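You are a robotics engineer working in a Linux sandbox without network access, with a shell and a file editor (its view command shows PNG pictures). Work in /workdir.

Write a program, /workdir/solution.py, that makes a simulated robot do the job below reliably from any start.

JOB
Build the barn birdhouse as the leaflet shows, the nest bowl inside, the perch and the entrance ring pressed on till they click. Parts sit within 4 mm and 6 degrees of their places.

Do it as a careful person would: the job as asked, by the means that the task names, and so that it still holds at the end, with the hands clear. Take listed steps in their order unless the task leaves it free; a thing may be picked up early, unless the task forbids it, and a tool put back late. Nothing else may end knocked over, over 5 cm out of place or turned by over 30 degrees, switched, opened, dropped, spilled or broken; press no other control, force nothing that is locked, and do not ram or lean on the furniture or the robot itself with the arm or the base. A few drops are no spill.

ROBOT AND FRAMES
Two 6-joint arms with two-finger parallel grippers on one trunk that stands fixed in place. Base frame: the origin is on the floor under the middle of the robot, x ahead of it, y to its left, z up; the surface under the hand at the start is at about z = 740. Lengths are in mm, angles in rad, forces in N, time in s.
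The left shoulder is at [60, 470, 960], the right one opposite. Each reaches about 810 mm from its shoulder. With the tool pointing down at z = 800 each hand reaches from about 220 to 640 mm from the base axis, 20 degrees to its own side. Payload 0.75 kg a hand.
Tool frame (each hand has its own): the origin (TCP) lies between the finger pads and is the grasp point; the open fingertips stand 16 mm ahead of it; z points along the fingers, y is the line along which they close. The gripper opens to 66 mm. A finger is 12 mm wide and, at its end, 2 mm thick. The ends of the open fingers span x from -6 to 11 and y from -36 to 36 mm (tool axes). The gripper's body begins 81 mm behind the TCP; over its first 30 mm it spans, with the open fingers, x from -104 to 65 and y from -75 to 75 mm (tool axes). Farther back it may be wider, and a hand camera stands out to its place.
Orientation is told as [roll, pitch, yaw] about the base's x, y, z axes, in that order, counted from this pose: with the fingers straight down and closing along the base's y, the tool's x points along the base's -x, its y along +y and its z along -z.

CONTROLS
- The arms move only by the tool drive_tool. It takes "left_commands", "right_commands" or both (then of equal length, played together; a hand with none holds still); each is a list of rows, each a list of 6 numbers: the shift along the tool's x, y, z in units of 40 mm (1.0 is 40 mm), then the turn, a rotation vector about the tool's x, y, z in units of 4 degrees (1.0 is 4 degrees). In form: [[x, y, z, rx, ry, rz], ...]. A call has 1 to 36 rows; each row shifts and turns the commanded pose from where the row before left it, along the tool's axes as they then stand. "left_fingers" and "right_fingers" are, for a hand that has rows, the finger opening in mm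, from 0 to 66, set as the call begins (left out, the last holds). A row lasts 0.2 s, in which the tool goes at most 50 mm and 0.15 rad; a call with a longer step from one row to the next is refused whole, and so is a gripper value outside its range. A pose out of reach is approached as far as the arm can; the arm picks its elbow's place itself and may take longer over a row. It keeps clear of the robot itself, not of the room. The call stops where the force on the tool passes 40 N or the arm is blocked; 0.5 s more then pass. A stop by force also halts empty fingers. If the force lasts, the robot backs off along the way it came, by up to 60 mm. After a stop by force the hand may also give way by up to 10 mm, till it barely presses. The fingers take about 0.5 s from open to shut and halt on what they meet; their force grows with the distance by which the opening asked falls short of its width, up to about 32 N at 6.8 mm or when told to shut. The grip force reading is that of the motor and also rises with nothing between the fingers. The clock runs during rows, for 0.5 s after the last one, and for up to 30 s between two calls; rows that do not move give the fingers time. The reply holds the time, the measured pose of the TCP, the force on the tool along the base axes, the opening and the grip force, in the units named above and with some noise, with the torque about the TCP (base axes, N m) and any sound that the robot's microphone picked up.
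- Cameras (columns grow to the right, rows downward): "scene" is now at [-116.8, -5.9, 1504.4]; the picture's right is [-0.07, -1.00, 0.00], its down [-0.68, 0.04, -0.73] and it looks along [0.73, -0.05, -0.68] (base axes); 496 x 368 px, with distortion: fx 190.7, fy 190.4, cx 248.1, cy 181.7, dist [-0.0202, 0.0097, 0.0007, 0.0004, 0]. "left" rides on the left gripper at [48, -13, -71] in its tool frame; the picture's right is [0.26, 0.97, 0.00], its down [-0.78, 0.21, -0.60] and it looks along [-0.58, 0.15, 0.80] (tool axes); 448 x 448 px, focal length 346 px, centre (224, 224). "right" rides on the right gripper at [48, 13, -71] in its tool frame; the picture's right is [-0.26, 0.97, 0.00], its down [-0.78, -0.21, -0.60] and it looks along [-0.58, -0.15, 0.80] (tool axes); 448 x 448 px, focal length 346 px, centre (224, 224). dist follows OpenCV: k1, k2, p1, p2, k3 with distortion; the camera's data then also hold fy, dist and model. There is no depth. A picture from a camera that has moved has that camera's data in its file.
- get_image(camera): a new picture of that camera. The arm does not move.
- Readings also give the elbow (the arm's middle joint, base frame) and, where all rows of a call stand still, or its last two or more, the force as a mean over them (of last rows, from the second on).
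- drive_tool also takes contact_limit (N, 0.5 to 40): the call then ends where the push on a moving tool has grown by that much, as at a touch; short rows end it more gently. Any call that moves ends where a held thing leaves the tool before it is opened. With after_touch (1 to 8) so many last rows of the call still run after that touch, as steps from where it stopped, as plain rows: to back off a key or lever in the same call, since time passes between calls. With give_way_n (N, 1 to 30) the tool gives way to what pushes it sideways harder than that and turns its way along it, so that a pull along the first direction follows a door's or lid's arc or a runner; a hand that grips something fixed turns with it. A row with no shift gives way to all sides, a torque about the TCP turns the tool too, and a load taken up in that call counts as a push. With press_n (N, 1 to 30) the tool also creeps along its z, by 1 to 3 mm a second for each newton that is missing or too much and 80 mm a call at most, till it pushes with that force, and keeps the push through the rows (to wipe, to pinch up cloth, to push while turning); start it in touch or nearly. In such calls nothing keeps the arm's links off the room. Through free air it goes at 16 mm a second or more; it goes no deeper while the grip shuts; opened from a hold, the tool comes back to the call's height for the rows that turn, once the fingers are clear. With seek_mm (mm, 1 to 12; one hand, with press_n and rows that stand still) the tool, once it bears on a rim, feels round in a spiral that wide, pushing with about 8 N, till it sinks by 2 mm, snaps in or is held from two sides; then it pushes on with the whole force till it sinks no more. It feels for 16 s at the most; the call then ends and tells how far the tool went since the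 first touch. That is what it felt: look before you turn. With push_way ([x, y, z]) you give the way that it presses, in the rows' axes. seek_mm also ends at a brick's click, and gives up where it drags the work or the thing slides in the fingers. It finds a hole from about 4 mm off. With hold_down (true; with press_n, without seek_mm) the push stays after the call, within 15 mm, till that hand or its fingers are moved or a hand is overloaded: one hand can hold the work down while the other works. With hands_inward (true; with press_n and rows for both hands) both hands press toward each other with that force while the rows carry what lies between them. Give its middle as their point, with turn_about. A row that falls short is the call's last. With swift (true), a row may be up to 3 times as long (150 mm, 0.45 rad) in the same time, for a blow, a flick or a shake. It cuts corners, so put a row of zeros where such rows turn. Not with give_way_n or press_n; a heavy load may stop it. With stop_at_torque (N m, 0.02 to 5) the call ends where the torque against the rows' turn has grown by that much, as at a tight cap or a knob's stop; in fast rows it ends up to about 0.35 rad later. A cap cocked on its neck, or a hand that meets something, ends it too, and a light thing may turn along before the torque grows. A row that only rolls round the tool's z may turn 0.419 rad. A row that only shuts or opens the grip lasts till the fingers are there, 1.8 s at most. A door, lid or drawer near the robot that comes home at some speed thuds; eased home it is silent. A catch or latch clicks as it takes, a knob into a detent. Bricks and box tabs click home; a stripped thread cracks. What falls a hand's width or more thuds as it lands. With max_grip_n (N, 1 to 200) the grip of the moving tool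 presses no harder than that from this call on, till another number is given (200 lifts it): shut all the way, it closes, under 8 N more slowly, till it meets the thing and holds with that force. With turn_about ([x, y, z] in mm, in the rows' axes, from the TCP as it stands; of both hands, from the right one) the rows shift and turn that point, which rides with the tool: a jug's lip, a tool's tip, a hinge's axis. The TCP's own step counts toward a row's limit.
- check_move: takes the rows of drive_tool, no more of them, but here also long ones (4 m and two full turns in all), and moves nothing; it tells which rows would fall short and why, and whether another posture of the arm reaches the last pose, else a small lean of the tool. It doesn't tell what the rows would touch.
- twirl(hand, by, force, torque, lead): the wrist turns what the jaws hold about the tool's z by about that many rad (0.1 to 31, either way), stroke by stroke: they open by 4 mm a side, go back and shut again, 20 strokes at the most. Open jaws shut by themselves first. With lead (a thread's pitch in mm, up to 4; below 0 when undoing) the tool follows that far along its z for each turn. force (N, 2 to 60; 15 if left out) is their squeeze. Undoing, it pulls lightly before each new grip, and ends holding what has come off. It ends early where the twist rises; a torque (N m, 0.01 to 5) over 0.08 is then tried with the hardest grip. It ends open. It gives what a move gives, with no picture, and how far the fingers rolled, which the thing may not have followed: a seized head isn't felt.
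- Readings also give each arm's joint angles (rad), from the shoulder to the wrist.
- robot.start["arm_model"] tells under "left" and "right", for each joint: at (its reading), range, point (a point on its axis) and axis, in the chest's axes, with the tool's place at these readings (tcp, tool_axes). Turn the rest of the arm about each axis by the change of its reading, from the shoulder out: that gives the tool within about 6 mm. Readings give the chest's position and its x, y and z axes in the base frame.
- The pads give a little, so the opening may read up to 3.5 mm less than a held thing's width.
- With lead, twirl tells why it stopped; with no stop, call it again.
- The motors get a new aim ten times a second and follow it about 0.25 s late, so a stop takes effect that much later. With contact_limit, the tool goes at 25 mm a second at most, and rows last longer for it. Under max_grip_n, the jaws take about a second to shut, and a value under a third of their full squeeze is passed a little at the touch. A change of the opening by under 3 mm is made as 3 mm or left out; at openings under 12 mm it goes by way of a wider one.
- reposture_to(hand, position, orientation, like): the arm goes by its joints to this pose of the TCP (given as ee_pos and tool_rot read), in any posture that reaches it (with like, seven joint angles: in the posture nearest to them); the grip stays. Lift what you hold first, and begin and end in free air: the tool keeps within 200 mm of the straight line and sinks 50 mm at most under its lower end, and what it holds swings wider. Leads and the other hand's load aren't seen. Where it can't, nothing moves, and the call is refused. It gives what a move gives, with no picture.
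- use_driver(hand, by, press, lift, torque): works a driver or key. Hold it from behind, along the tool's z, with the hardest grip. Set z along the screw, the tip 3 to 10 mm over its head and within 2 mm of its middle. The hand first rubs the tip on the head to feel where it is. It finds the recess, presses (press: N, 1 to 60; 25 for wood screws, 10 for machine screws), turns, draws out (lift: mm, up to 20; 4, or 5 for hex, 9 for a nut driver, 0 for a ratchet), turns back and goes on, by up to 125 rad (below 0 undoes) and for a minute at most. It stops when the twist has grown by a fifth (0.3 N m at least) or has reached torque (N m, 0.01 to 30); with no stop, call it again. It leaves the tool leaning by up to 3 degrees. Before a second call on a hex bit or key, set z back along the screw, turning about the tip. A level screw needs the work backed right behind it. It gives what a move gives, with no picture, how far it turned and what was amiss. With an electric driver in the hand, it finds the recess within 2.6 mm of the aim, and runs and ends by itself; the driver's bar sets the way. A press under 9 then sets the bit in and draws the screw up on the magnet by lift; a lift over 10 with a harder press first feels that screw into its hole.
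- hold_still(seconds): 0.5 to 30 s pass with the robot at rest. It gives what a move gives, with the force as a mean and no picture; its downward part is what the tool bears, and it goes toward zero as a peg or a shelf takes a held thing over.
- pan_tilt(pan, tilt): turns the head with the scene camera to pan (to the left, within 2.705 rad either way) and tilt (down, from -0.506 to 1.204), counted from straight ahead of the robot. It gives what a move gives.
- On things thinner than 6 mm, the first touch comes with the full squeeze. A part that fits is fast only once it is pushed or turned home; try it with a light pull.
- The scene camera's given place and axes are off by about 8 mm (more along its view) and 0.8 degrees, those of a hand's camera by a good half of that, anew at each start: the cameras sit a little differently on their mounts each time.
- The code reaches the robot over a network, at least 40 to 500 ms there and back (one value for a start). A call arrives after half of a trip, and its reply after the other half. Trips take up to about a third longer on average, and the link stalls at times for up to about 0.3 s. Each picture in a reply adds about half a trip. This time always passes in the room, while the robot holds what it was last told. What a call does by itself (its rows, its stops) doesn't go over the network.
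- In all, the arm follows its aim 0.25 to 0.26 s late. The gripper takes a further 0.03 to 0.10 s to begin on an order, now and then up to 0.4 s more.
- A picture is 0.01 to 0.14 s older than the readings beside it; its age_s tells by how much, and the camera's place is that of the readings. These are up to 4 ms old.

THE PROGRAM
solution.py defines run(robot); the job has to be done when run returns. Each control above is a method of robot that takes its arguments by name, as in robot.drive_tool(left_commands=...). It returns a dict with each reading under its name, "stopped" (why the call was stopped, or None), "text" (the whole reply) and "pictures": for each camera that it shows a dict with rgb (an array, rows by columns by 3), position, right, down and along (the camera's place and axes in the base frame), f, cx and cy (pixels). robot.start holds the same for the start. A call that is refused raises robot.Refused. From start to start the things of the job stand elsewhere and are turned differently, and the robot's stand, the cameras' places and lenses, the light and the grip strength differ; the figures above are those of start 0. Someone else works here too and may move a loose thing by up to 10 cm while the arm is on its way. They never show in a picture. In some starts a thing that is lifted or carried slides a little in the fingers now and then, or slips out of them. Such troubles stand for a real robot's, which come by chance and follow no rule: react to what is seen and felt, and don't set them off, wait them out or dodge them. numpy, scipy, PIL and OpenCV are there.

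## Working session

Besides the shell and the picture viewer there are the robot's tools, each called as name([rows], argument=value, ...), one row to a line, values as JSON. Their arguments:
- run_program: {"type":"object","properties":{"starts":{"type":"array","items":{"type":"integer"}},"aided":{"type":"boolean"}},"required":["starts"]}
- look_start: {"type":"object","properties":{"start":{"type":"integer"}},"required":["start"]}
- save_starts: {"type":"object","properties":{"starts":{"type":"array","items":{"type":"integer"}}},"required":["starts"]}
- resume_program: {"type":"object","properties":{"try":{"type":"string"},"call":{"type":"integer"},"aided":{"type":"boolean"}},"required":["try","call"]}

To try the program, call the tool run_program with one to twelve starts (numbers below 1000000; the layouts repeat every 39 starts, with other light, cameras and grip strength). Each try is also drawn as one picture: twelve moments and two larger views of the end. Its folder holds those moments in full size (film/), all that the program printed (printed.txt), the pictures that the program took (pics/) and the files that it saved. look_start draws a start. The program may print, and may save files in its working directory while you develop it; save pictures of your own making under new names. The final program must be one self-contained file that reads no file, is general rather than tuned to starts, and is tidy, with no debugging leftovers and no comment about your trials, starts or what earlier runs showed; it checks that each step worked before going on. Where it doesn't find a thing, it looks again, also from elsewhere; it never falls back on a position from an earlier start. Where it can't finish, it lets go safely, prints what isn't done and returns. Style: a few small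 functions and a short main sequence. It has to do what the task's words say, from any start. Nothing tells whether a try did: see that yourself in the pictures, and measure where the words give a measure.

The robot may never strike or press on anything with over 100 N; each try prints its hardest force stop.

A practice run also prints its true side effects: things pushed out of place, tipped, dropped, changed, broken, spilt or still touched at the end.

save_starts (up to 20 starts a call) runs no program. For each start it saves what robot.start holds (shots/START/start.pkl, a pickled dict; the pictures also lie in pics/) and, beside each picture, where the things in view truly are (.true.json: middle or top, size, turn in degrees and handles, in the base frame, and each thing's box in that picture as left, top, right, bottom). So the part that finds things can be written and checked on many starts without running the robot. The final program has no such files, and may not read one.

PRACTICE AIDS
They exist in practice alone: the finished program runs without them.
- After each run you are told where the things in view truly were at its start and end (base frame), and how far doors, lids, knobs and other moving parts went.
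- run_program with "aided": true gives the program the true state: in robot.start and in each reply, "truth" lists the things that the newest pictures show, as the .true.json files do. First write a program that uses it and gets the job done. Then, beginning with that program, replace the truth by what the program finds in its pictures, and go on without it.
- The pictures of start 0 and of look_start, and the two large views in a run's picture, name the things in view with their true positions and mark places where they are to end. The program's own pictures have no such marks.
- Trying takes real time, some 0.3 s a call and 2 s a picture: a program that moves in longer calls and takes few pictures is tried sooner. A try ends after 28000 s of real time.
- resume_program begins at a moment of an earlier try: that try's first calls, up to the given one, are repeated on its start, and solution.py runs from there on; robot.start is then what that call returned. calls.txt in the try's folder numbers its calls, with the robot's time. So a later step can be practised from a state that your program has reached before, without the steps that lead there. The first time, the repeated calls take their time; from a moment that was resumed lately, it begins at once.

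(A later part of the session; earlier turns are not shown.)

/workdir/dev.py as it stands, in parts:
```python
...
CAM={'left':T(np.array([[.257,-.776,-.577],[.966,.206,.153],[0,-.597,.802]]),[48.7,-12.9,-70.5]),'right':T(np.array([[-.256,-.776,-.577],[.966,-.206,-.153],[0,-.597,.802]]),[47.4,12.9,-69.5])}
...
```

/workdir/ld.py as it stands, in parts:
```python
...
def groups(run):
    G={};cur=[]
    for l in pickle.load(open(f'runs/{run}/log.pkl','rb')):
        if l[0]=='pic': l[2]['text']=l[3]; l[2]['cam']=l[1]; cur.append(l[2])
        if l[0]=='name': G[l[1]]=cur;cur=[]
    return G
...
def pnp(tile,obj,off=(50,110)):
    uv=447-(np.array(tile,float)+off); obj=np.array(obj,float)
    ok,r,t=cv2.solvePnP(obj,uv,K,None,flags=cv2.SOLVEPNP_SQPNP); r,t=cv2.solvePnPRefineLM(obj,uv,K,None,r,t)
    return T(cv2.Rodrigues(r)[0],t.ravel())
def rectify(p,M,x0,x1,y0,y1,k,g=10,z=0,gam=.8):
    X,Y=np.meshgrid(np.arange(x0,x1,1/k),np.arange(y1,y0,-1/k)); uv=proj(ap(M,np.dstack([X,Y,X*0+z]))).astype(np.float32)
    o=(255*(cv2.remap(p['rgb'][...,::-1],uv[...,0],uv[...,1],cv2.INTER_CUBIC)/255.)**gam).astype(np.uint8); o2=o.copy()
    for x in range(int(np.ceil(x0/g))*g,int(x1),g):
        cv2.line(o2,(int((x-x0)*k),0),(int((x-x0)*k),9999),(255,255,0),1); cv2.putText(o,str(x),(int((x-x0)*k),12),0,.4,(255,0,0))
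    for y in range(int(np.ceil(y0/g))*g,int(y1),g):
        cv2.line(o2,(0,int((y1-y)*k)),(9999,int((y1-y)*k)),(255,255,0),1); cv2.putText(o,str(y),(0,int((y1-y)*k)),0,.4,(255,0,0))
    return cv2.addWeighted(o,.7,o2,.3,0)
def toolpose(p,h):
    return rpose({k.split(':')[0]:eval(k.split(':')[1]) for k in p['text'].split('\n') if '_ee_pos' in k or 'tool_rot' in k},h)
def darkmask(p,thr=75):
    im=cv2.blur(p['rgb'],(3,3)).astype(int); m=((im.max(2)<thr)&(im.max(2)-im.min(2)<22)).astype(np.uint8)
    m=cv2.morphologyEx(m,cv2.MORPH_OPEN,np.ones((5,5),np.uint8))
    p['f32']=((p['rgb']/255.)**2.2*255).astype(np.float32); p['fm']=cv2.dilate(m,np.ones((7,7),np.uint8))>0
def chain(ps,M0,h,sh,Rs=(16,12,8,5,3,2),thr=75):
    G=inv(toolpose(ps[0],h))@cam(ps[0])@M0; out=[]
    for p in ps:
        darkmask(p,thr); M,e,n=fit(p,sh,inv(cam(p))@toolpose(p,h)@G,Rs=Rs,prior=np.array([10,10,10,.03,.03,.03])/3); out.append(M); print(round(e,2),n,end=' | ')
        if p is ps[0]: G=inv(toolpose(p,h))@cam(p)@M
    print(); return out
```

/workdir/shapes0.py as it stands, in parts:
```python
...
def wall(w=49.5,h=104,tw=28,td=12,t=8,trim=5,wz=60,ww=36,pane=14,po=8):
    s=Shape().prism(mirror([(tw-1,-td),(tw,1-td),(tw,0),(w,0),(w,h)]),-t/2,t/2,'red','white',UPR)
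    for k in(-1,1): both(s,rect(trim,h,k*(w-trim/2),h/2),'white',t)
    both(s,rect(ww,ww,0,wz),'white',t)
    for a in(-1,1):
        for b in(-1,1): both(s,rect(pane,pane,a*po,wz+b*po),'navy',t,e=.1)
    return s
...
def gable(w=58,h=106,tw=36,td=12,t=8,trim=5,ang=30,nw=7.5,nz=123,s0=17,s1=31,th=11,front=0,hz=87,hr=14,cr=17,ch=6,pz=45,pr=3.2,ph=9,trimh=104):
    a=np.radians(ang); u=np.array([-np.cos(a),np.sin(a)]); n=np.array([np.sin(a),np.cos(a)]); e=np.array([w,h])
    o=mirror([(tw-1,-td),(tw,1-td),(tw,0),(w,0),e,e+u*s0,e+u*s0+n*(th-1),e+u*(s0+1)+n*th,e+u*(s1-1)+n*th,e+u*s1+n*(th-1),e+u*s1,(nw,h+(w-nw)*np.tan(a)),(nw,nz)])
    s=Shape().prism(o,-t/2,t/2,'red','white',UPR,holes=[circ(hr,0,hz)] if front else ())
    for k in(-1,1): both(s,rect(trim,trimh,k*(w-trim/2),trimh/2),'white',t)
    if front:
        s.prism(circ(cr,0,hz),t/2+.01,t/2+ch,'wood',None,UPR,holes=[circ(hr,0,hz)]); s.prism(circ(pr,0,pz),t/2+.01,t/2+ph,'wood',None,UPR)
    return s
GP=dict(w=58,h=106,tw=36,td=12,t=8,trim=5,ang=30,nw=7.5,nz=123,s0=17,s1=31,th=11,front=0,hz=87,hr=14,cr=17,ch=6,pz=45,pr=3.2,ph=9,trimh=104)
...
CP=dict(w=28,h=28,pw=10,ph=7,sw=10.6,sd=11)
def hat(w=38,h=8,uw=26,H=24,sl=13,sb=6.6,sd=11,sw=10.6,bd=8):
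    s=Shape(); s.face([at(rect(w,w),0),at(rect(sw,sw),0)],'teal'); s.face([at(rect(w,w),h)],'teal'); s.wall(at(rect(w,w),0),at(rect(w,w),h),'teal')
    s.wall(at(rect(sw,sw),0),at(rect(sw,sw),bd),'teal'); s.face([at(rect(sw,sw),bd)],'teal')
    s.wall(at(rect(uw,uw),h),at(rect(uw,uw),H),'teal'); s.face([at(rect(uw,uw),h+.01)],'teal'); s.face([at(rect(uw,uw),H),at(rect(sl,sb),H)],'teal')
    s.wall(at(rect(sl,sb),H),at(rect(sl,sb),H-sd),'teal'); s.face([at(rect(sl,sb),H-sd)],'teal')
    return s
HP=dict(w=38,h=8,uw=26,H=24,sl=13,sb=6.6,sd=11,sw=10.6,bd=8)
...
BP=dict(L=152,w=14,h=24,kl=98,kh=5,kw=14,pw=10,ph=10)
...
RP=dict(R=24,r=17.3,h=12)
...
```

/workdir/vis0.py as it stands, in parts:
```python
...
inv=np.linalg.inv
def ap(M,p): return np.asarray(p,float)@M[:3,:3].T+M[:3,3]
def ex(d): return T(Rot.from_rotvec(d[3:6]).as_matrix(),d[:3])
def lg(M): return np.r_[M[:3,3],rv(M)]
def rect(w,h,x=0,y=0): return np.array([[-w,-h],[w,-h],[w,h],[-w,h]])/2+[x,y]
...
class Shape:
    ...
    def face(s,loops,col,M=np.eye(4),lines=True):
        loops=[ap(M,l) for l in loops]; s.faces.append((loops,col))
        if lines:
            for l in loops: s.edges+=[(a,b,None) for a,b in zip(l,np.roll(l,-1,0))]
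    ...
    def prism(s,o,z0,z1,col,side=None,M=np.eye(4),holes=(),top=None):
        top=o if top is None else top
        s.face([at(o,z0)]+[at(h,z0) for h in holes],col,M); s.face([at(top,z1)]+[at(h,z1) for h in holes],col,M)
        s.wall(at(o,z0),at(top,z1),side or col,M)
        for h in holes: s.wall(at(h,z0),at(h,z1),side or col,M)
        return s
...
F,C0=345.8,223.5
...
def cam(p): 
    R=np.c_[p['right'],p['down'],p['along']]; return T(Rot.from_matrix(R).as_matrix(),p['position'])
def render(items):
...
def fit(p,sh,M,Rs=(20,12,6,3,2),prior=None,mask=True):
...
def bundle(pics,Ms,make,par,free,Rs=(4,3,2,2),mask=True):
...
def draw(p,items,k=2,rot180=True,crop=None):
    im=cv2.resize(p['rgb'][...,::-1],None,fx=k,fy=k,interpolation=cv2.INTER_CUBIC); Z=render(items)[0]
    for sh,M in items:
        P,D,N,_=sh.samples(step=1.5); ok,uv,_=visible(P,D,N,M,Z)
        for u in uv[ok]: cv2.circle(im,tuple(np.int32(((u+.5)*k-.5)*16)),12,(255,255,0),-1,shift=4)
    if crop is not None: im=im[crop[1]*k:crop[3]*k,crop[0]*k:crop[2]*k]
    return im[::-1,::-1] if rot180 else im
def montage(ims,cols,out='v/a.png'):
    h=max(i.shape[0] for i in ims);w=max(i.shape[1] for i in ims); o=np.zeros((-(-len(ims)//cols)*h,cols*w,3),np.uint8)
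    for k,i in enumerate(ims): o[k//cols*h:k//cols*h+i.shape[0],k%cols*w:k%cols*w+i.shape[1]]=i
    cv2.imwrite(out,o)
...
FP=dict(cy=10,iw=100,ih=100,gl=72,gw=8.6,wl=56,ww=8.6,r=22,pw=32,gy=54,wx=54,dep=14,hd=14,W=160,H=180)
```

View /workdir/v/a.png

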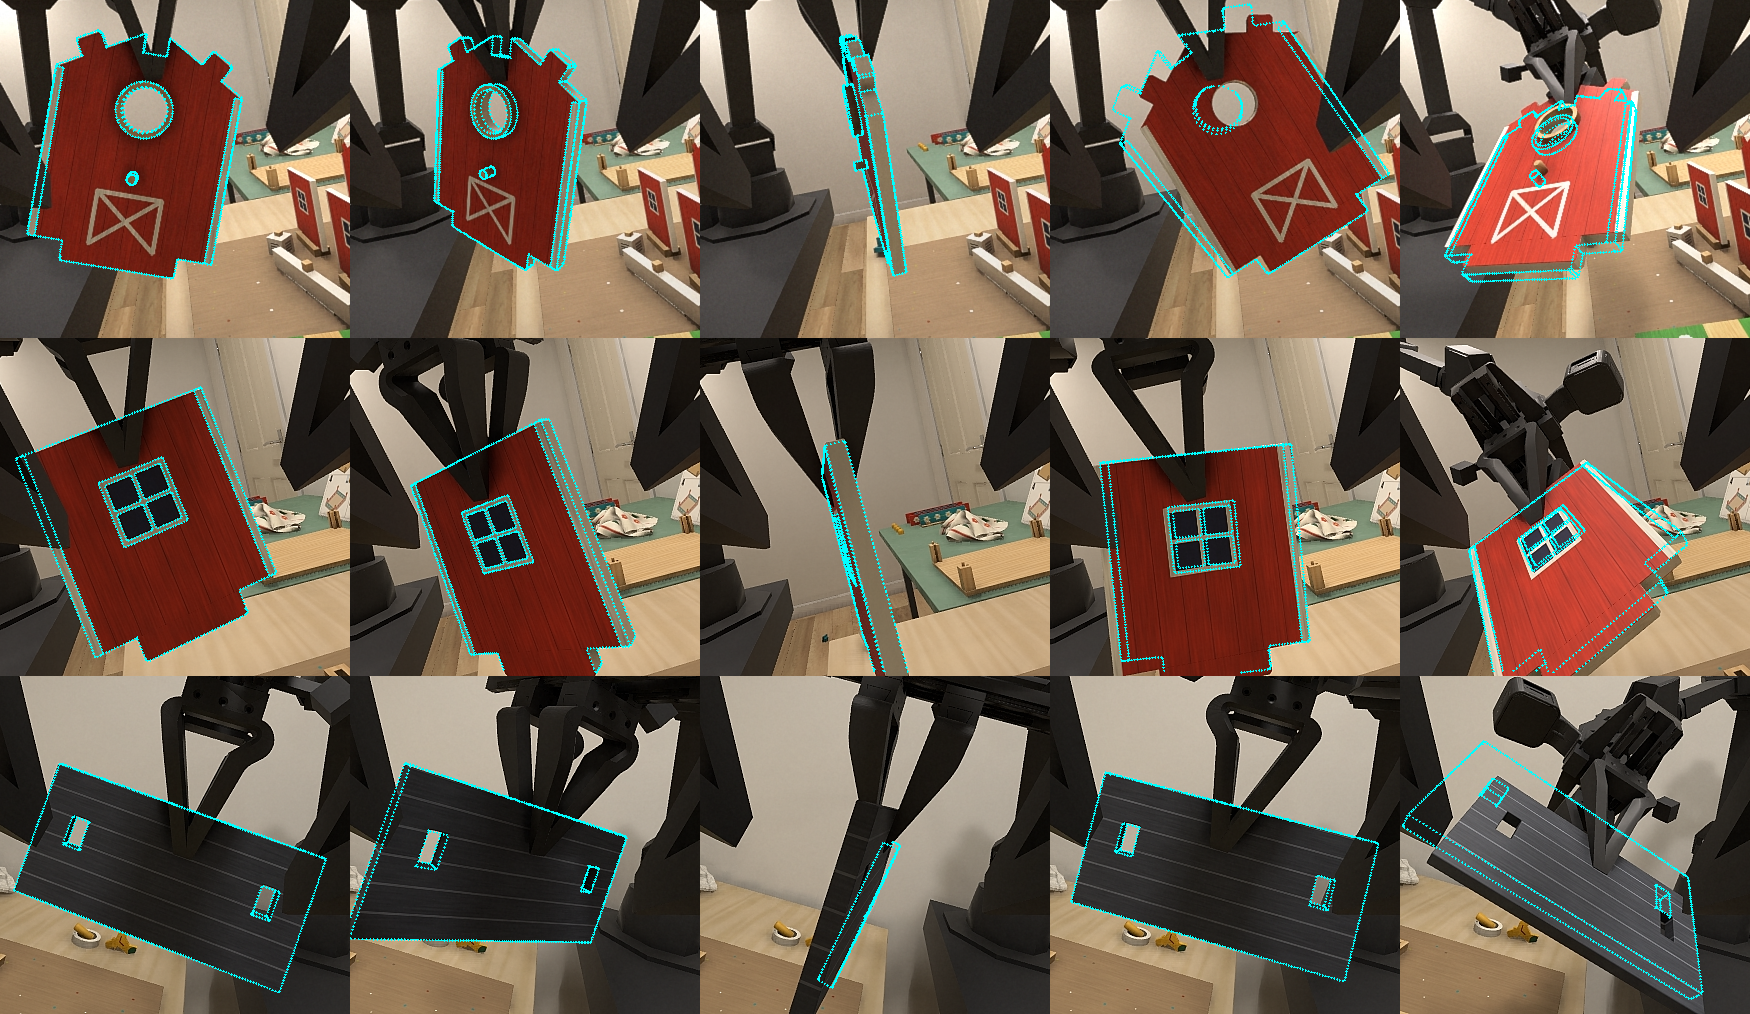

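```bash
cd /workdir; cat > t1.py <<'E'
from ld import *
from shapes0 import *
G=groups('008_start33'); H=groups('007_start1'); A=groups('006_start0'); ims=[]
def go(ps,Ms,make,par,free,thr=75,Rs=(10,8,5,3,2),show=None):
    for p in ps: darkmask(p,thr)
    Ms=[fit(p,make(**par),M,Rs=Rs)[0] for p,M in zip(ps,Ms)]
    par,Ms=bundle(ps,Ms,make,par,free)
    ims.extend([draw(p,[(make(**par),M)],1,crop=(48,0,398,338)) for p,M in zip(ps,Ms)][:show]); return Ms
import json
def startpic(s,c):
    p=pickle.load(open(f'shots/{s}/start.pkl','rb'))['pictures'][c]; return p,{t['name']:t for t in json.load(open(f'shots/{s}/pics/000_scene.true.json'))['things']}
gp={**GP,'front':1,'h':106.4,'td':12.5,'ang':30,'s0':16.5,'s1':32,'hz':88.3,'pz':46,'trimh':105.5,'trim':4.5}
M=pnp([(55,65),(240,98),(210,268),(59,258),(173,278)],[(-58,-4,104),(58,-4,104),(58,-4,0),(-36,-4,-12),(36,-4,-12)])
ps=G['front gable'][2:5]; Ms=chain(ps,M,'left',gable(**gp))
go(ps,Ms,gable,gp,[k for k in GP if k not in('w','front','nw','nz')],Rs=(3,2),show=0)
ps=[];Ms=[]
for s in (1,24,34,22,38):
    p,t=startpic(s,'left'); darkmask(p); c=t['flower gable']['centre']; M=inv(cam(p))@T(rot('z',-np.pi/2),[c[0],c[1],758.5]); ps.append(p)
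    red=((p['rgb'][...,0]>1.9*p['rgb'][...,1].astype(float))&(p['rgb'][...,0]>60)).astype(np.float32)
    Z=(render([(gable(**{**gp,'front':0}),M)])[0]>0).astype(np.float32); Zb=cv2.dilate(Z,np.ones((11,11)))
    r=cv2.matchTemplate(np.pad(red,30),Z*2-Zb*1.,cv2.TM_CCORR); dy,dx=np.unravel_index(r.argmax(),r.shape); M[:2,3]+=np.array([dx-30,dy-30])*M[2,3]/F; Ms.append(M)
go(ps,Ms,gable,{**gp,'front':0},['nw','nz','ang','s0','s1','th'],Rs=(6,4,3,2))
# cupola, hat
ps=H['wooden cupola'][1:6]
Ms=[pnp([(152,55),(255,58),(248,152),(123,133),(135,193),(233,211)],[(-14,14,28),(14,14,28),(14,-14,28),(-14,-14,28),(-14,-14,0),(14,-14,0)]),
 pnp([(105,208),(174,188),(199,278),(130,300),(105,195)][:4],[(-14,-14,28),(14,-14,28),(14,-14,0),(-14,-14,0)]),
 pnp([(93,170),(172,149),(205,223),(98,250),(121,301),(212,269)],[(-14,-14,28),(14,-14,28),(14,-14,0),(-14,-14,0),(-14,14,0),(14,14,0)]),
 pnp([(93,215),(190,190),(220,279),(117,310),(96,198)],[(-14,-14,0),(14,-14,0),(14,14,0),(-14,14,0),(-14,-14,28)])]
go(ps[:4],Ms,cupola,CP,['h','pw','ph','sw','sd'],Rs=(4,3,2))
ps=H['cupola roof'][1:5]
Ms=[pnp([(154,69),(251,83),(238,175),(121,147),(101,192),(247,229),(102,211)],[(-13,13,24),(13,13,24),(13,-13,24),(-13,-13,24),(-19,-19,8),(19,-19,8),(-19,-19,0)]),
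pnp([(95,257),(220,207),(232,229),(97,270),(128,335),(237,297)],[(-19,-19,8),(19,-19,8),(19,-19,0),(-19,-19,0),(-19,19,0),(19,19,0)])]
go([ps[0],ps[2],ps[1]],Ms+[chain([ps[2],ps[1]],Ms[1],'left',hat(),thr=50)[1]],hat,HP,list(HP)[1:],Rs=(5,4,3,2),thr=50)
ps=A['ridge beam']
def t2(pts,ox,oy): return [((x-ox)/2,(y-oy)/2) for x,y in pts]
Ms=[pnp(t2([(987,357),(1614,210),(1679,243),(962,431),(975,498),(1678,295)],900,0),[(7,-76,24),(7,76,24),(7,76,0),(7,-76,0),(-7,-76,0),(-7,76,0)],off=(0,188)),
 pnp(t2([(181,777),(828,656),(868,808),(197,868),(277,878),(703,846)],0,520),[(7,-76,24),(7,76,24),(7,76,0),(7,-76,0),(7,-49,-5),(7,49,-5)],off=(0,188))]
Ms=go([ps[5],ps[3]],Ms,beam,BP,['h','kl','kh','w','kw'],Rs=(4,3,2))
ps=[];Ms=[]
for s in (1,24,22,38,8,12):
    p,t=startpic(s,'left'); darkmask(p); c=t['ridge beam']['centre']; M=inv(cam(p))@T(rot('z',np.radians(t['ridge beam']['yaw'])),[c[0],c[1],751]); ps.append(p)
    wh=np.clip(p['rgb'][...,2]-np.median(p['rgb'][...,2]),0,255).astype(np.float32)
    Z=(render([(Shape().prism(rect(14,152),23.9,24,'w'),M)])[0]>0).astype(np.float32); Zb=cv2.dilate(Z,np.ones((7,7)))
    r=cv2.matchTemplate(np.pad(wh,30),Z*2-Zb*1.,cv2.TM_CCORR); dy,dx=np.unravel_index(r.argmax(),r.shape); M[:2,3]+=np.array([dx-30,dy-30])*M[2,3]/F; Ms.append(M)
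go(ps,Ms,beam,BP,['h','pw','ph','w'],Rs=(4,3,2),show=3)
montage(ims,6)
E
python3 t1.py
```

```text
0.26 536 | 0.22 626 | 0.25 522 | 
{'h': 105.32, 'tw': 35.98, 'td': 12.68, 't': 8.07, 'trim': 4.61, 'ang': 30.05, 's0': 17.01, 's1': 32.74, 'th': 10.93, 'hz': 88.33, 'hr': 14.0, 'cr': 17.17, 'ch': 6.15, 'pz': 46.31, 'pr': 2.99, 'ph': 8.79, 'trimh': 105.32} med 0.178
{'nw': 7.5, 'nz': 123.83, 'ang': 29.71, 's0': 16.52, 's1': 32.31, 'th': 11.25} med 0.302
{'h': 27.88, 'pw': 10.1, 'ph': 6.68, 'sw': 10.88, 'sd': 11.0} med 0.113
0.24 98 | 0.11 84 | 
{'h': 7.35, 'uw': 26.0, 'H': 23.45, 'sl': 12.82, 'sb': 6.6, 'sd': 11.0, 'sw': 10.6, 'bd': 8.0} med 0.108
{'h': 23.74, 'kl': 98.09, 'kh': 4.03, 'w': 13.34, 'kw': 13.9} med 0.188
{'h': 26.49, 'pw': 9.79, 'ph': 12.31, 'w': 14.02} med 0.172
```

View /workdir/v/a.png

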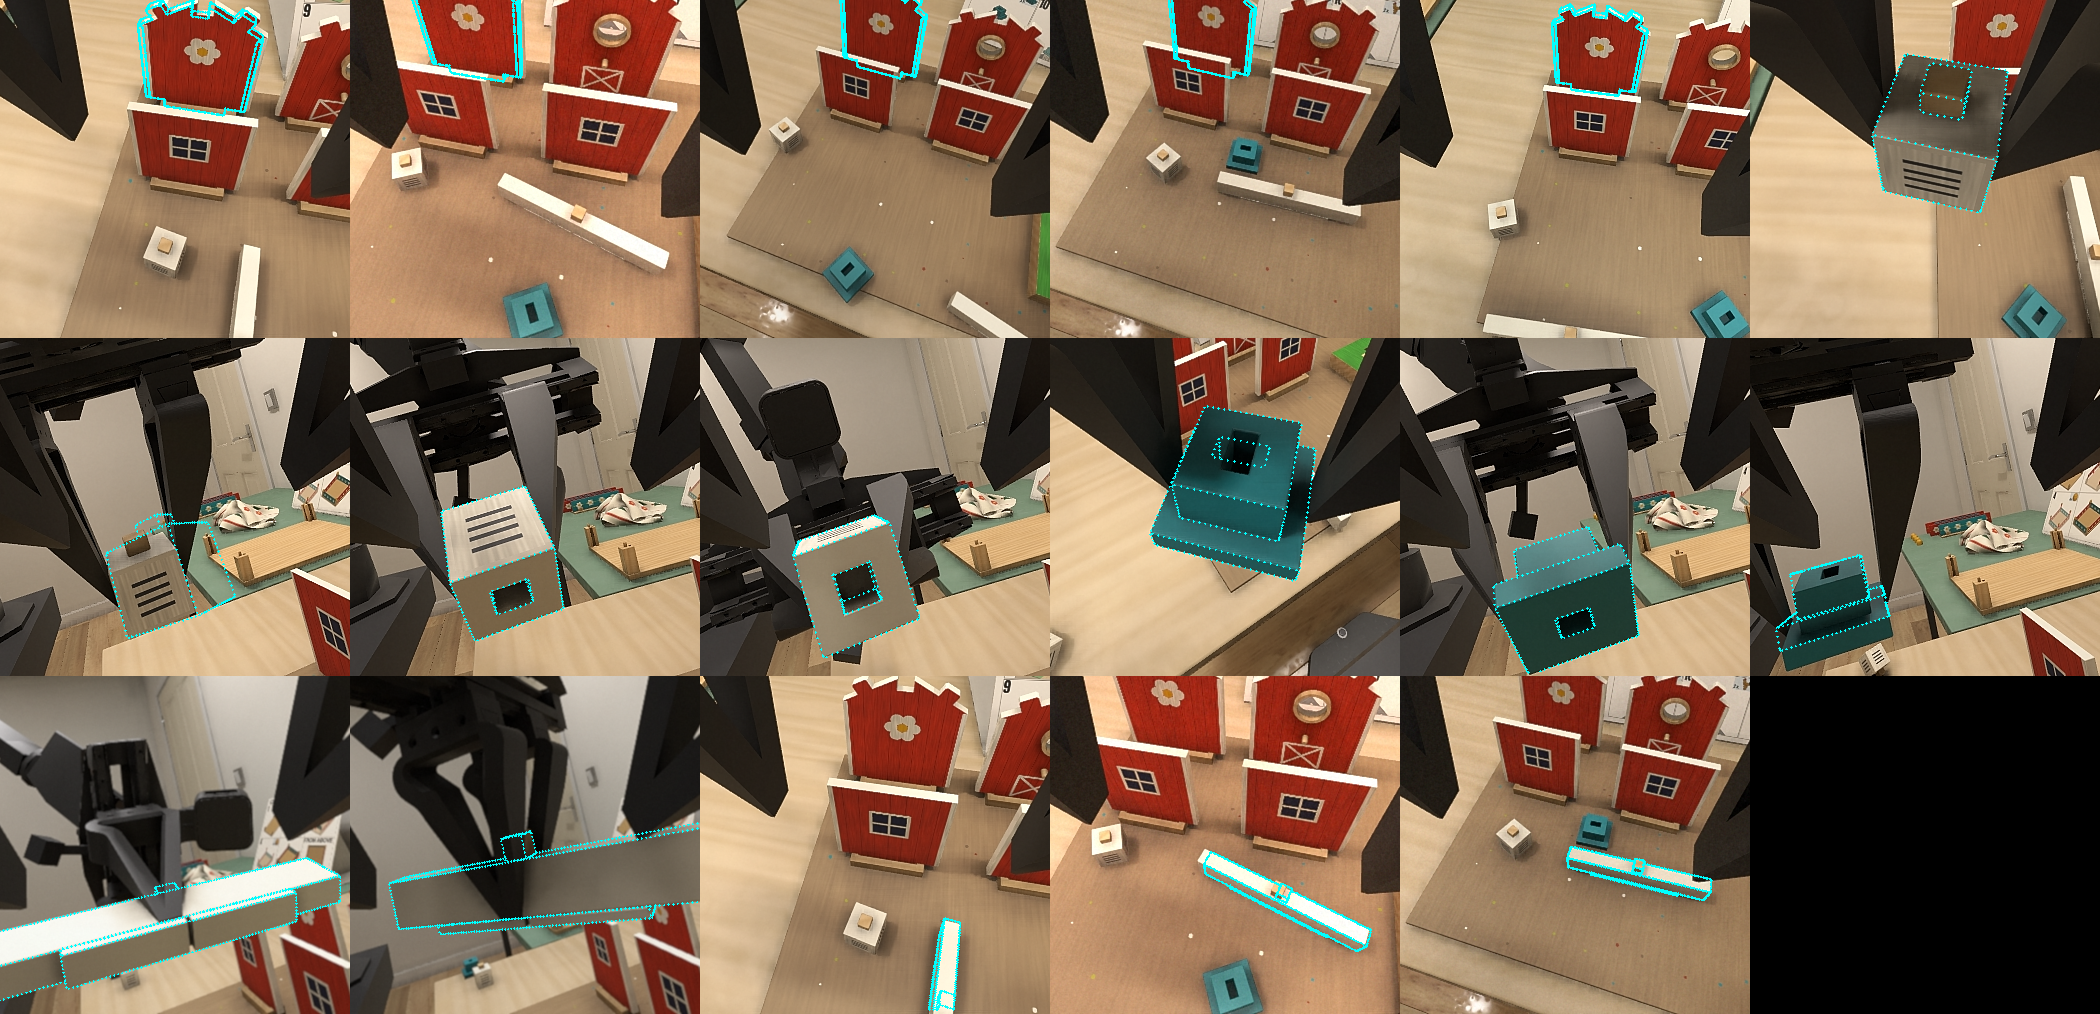

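```bash
cd /workdir
cat > t1.py <<'E'
from ld import *
from shapes0 import *
G=groups('008_start33'); H=groups('007_start1'); A=groups('006_start0'); ims=[]
def go(ps,Ms,make,par,free,thr=75,Rs=(10,8,5,3,2),show=None):
    for p in ps: darkmask(p,thr)
    Ms=[fit(p,make(**par),M,Rs=Rs)[0] for p,M in zip(ps,Ms)]
    par,Ms=bundle(ps,Ms,make,par,free)
    ims.extend([draw(p,[(make(**par),M)],1,crop=(48,0,398,338)) for p,M in zip(ps,Ms)][:show]); return Ms
def place(p,h,G,tile,org=(0,0,0),off=(50,110),z=None):
    M=inv(cam(p))@toolpose(p,h)@G; c=ap(M,org); uv=447-(np.array(tile,float)+off); z=z or c[2]
    M[:3,3]+=np.r_[(uv-C0)/F*z,z]-c; return M
ps=G['entrance ring']; Gr=T(DOWN,[0,0,18])
go([ps[1],ps[3],ps[4]],[place(ps[1],'right',Gr,(167,145),(0,0,12)),place(ps[3],'right',Gr,(188,253)),place(ps[4],'right',Gr,(212,262))],ring,RP,['r','h'],Rs=(14,10,6,4,3,2))
ps=G['wooden perch']
ims.append(draw(ps[1],[],1,crop=(48,0,398,338)))
def z(p,c,s): return cv2.resize((255*(p['rgb'][::-1,::-1,::-1][110:,50:][c[1]:c[3],c[0]:c[2]]/255.)**.7).astype(np.uint8),None,fx=s,fy=s,interpolation=cv2.INTER_CUBIC)
ims+=[z(ps[3],(100,150,235,280),2.6),z(ps[4],(120,190,190,260),4.8)]
montage(ims,6)
p=G['rooster vane'][5]; M=inv(cam(p))@toolpose(p,'right')@T(np.array([[-1,0,0],[0,0,-1],[0,-1,0.]]),[0,0,0])
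d=rectify(p,M,-30,32,-62,2,9,g=5)
p=G['rooster vane'][2]; M=inv(cam(p))@toolpose(p,'right')@T(np.array([[-1,0,0],[0,0,-1],[0,-1,0.]]),[0,0,0])
e=rectify(p,M,-30,32,-62,2,9,g=5)
f=cv2.resize(A['nest bowl'][4]['rgb'][::-1,::-1,::-1][220:360,170:320],None,fx=4,fy=4,interpolation=cv2.INTER_CUBIC)
p=H['window wall'][0]
montage([d,e,f],3,'v/b.png')
a=cv2.imread('v/a.png');b=cv2.imread('v/b.png'); cv2.imwrite('v/a.png',np.vstack([a,np.pad(b,((0,0),(0,a.shape[1]-b.shape[1]),(0,0)))]))
E
python3 t1.py
```

```text
{'r': 17.28, 'h': 12.01} med 0.095
```

View /workdir/v/a.png

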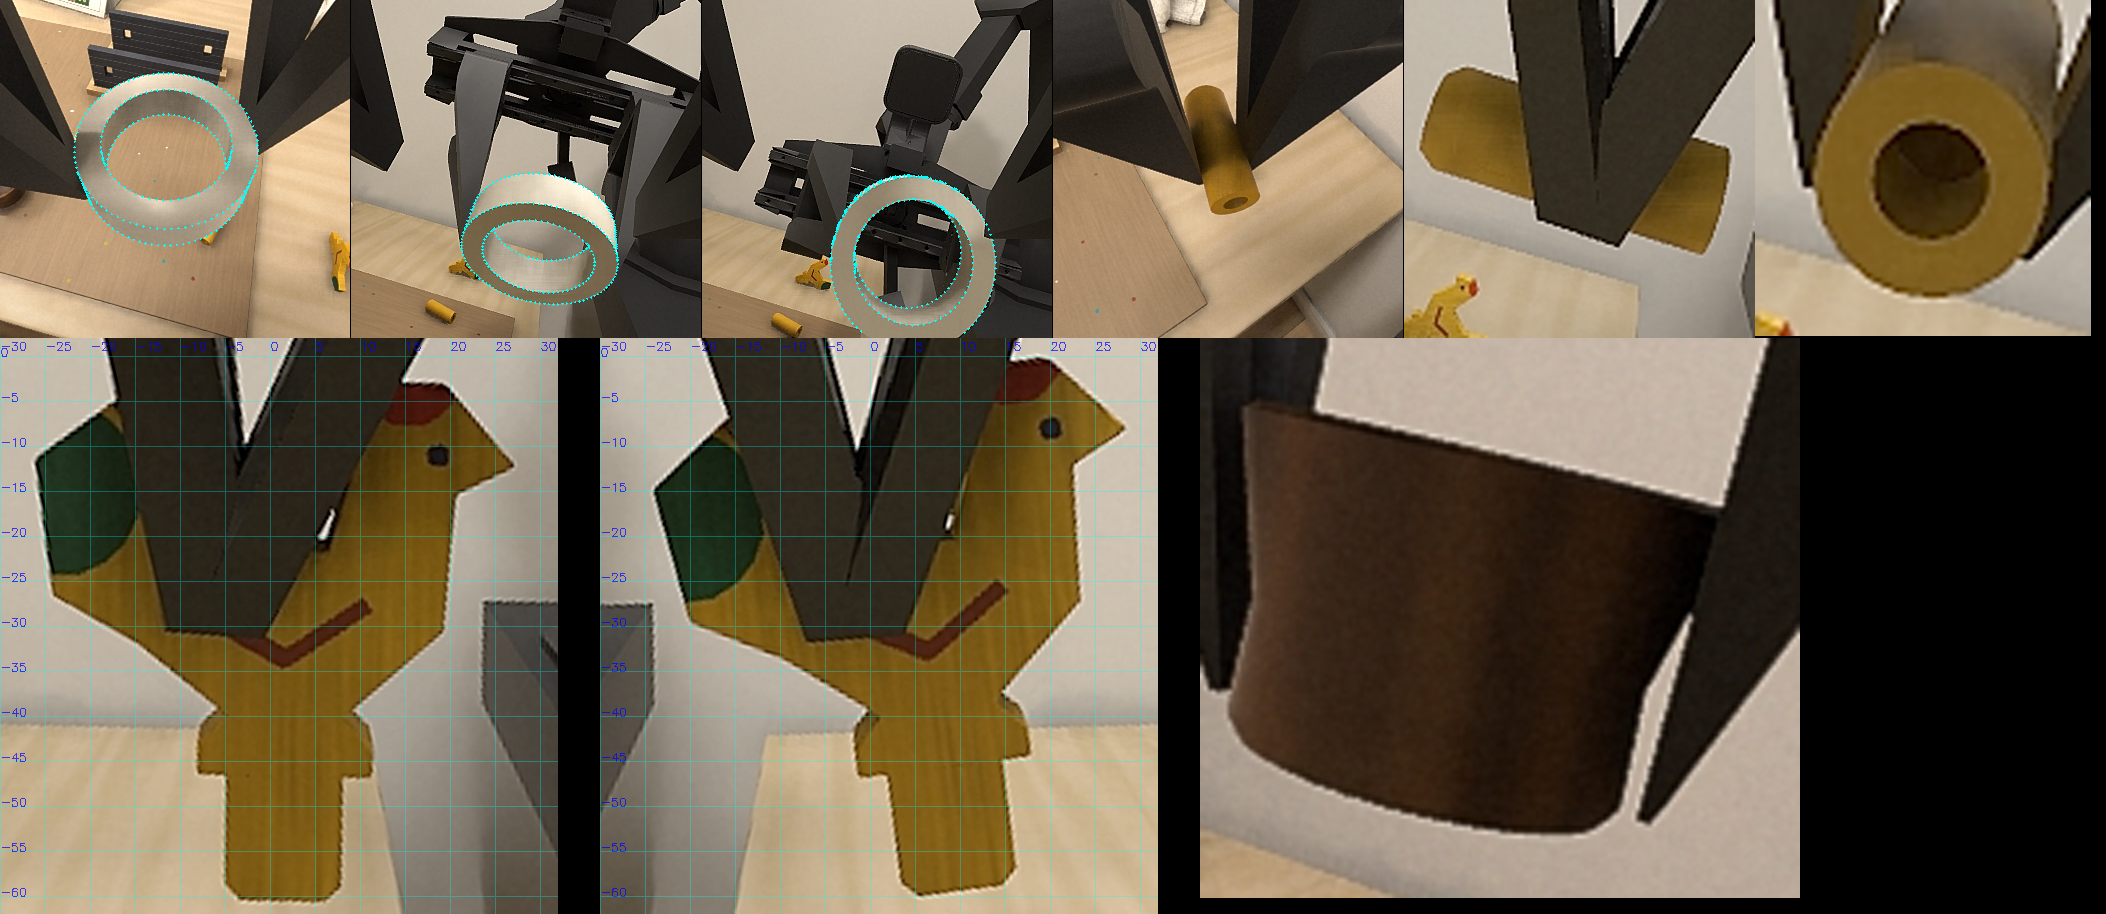

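```bash
cd /workdir
cat > t1.py <<'E'
from ld import *
G=groups('008_start33'); H=groups('007_start1')
def mean(c):
    return np.median([pickle.load(open(f'shots/{s}/start.pkl','rb'))['pictures'][c]['rgb'] for s in range(39)],0).astype(np.uint8)
f=lambda im:cv2.resize((255*np.clip(im[::-1,::-1,::-1]/140.,0,1)**.8).astype(np.uint8)[:360],None,fx=1.4,fy=1.4,interpolation=cv2.INTER_CUBIC)
montage([f(G['wooden perch'][0]['rgb']),f(G['rooster vane'][0]['rgb']),f(G['wooden perch'][1]['rgb']),f(G['front gable'][0]['rgb']),f(G['wooden perch'][4]['rgb']),f(G['wooden perch'][6]['rgb'])],3)
E
python3 t1.py
```

```text
(no output)
```

View /workdir/v/a.png

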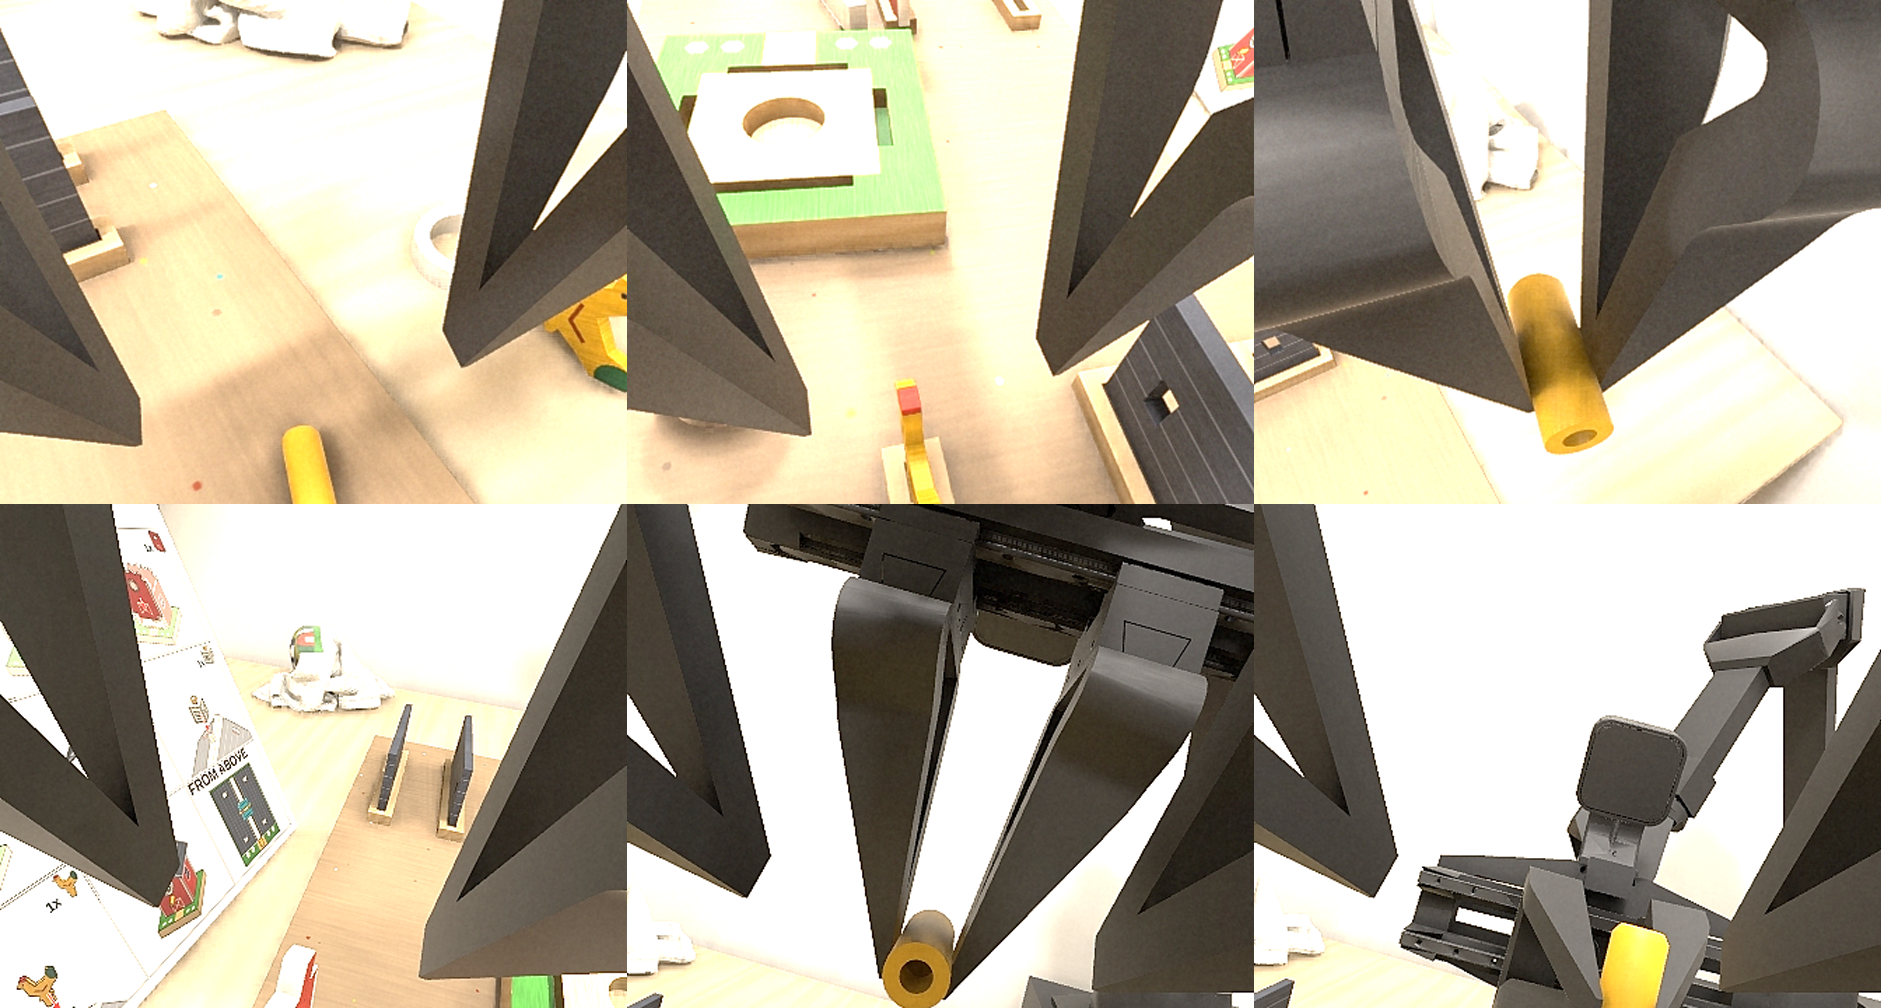

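```bash
cd /workdir; cat >> shapes0.py <<'E'
def fingers(op,xa=-4,xb=8,zt=16,a=23,b=14,t0=2,k=.25,bar=10,Z=-35,lean=0,y0=0):
    s=Shape(); ta,tb=np.tan(np.radians([a,b])); L=zt-Z
    for sg in(-1,1):
        P=lambda x,z,out:(x,sg*(op/2+y0+lean*(zt-z)+out*(t0+k*(zt-z))),z)
        zi=zt-(2*bar-(xb-xa))/(ta+tb)
        o=[(xa,zt),(xb,zt),(xb+tb*L,Z),(xb+tb*L-bar,Z),(xb+tb*(zt-zi)-bar,zi),(xa-ta*L+bar,Z),(xa-ta*L,Z)]
        i,u=np.array([P(x,z,0) for x,z in o]),np.array([P(x,z,1) for x,z in o])
        s.face([i],'k'); s.face([u],'k'); s.wall(i,u,'k')
    return s
NP=dict(xa=-4,xb=8,zt=16,a=23,b=14,t0=2,k=.25,bar=10,lean=0,y0=0)
E
cat > t1.py <<'E'
from ld import *
from shapes0 import *
G=groups('008_start33'); H=groups('007_start1'); A=groups('006_start0')
ps=[G['wooden perch'][0],G['rooster vane'][0],G['wooden perch'][1],G['front gable'][0],G['wooden perch'][4],H['wooden cupola'][1]]
def wid(p): return float([l for l in p['text'].split('\n') if l.startswith(p['cam']+'_gripper_width')][0].split(':')[1])
ims=[]
for p in ps:
    q=dict(p); q['rgb']=(255*np.clip(p['rgb']/140.,0,1)**.8).astype(np.uint8)
    ims.append(draw(q,[(fingers(wid(p)),inv(CAM[p['cam']]))],1)[:360])
montage(ims,3)
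E
python3 t1.py
```

```text
(no output)
```

View /workdir/v/a.png

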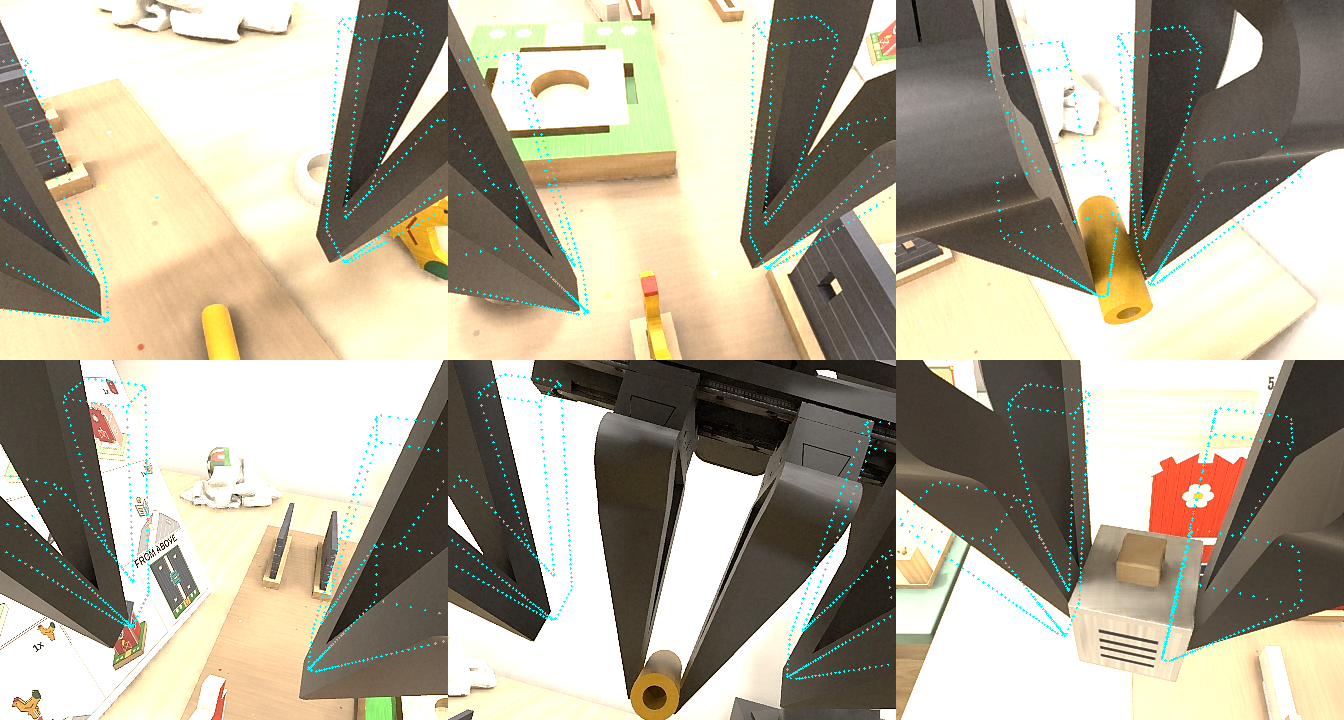

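```bash
cd /workdir
cat > t1.py <<'E'
from ld import *
L=pickle.load(open('runs/005_start0/log.pkl','rb'))
pics=[];
for l in L:
    if l[0]=='pic': l[2]['text']=l[3]; pics.append(l[2])
Ms=pickle.load(open('v/Ms5.pkl','rb')); del pics[8],Ms[8]
par,Ms=bundle(pics,Ms,floor,FP,[k for k in FP if k not in('W',)],Rs=(3,2))
Q=[ik('right',toolpose(p,'right'))[0] for p in pics]
def grav(q):
    f=lambda q:(lambda M:M[2,3]-120*M[2,2])(fk('right',q)); return -np.array([(f(q+1e-4*e)-f(q))/1e-4 for e in np.eye(6)])/300
def res(x,use):
    o=[]
    for q,M in zip(Q,Ms):
        C=fk('right',q+x[:6]/100+use*x[15:21]*grav(q)/100)@CAM['right']@ex(np.r_[x[6:9],x[9:12]/100])
        W=T(rot('z',np.radians(-103)+x[14]/100),[460+x[12],-33+x[13],772])
        d=lg(inv(W)@C@M); o.append(np.r_[d[:3],np.degrees(d[3:])])
    return np.array(o)
for use in (0,1):
    o=least_squares(lambda x:np.r_[(res(x,use)/[.2,.2,.2,.05,.05,.05]).ravel(),x/np.r_[[3]*6,[4]*3,[.8]*3,.4,.4,.6,[3]*6]],np.zeros(21))
    print('joint off (crad)',o.x[:6],'mount',o.x[6:12],'floor',o.x[12:15],'sag',o.x[15:]); print('rms',res(o.x,use).std(0))
print(res(o.x,1)); print(np.ptp(Q,axis=0))
E
python3 t1.py
```

```text
{'cy': 10.03, 'iw': 99.69, 'ih': 99.55, 'gl': 72.72, 'gw': 8.77, 'wl': 56.76, 'ww': 8.68, 'r': 22.6, 'pw': 32.39, 'gy': 54.1, 'wx': 54.04, 'dep': 12.89, 'hd': 13.51, 'H': 180.14} med 0.115
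joint off (crad) [-0.31  0.48 -0.64  0.13  1.56 -0.68] mount [-3.65  3.23  6.5  -0.14 -0.83 -0.59] floor [-0.27 -0.28 -0.14] sag [0. 0. 0. 0. 0. 0.]
rms [0.31 0.25 0.37 0.08 0.07 0.07]
joint off (crad) [-0.32  0.27  0.17  0.18  1.61 -0.69] mount [-3.65  3.07  6.7  -0.18 -0.84 -0.6 ] floor [-0.38 -0.4  -0.14] sag [ 0.    0.08 -0.78  1.19  0.42  0.  ]
rms [0.31 0.25 0.36 0.08 0.07 0.07]
[[ 0.24  0.18  0.08  0.17  0.04 -0.1 ]
 [ 0.08  0.21  0.44 -0.02 -0.06 -0.05]
 [ 0.2   0.1  -0.03 -0.05 -0.16 -0.03]
 [-0.39  0.2  -0.39  0.12  0.12 -0.05]
 [-0.05  0.29 -0.39  0.19  0.01 -0.09]
 [ 0.49 -0.4   0.03  0.05 -0.08 -0.02]
 [ 0.11  0.16 -0.13 -0.    0.08  0.19]
 [ 0.1  -0.38  0.17 -0.04 -0.07  0.04]
 [ 0.54 -0.11  0.05 -0.01  0.    0.01]
 [ 0.06  0.07  0.13 -0.08 -0.03 -0.07]
 [-0.66 -0.32 -0.49 -0.02  0.08  0.09]
 [-0.17  0.12  0.95 -0.02 -0.09 -0.04]
 [ 0.07  0.35  0.12  0.04 -0.06  0.01]
 [-0.1  -0.27 -0.14 -0.03  0.05  0.07]
 [-0.41 -0.29 -0.4  -0.02  0.04  0.04]]
[0.47 0.31 0.69 0.3  0.64 2.2 ]
```

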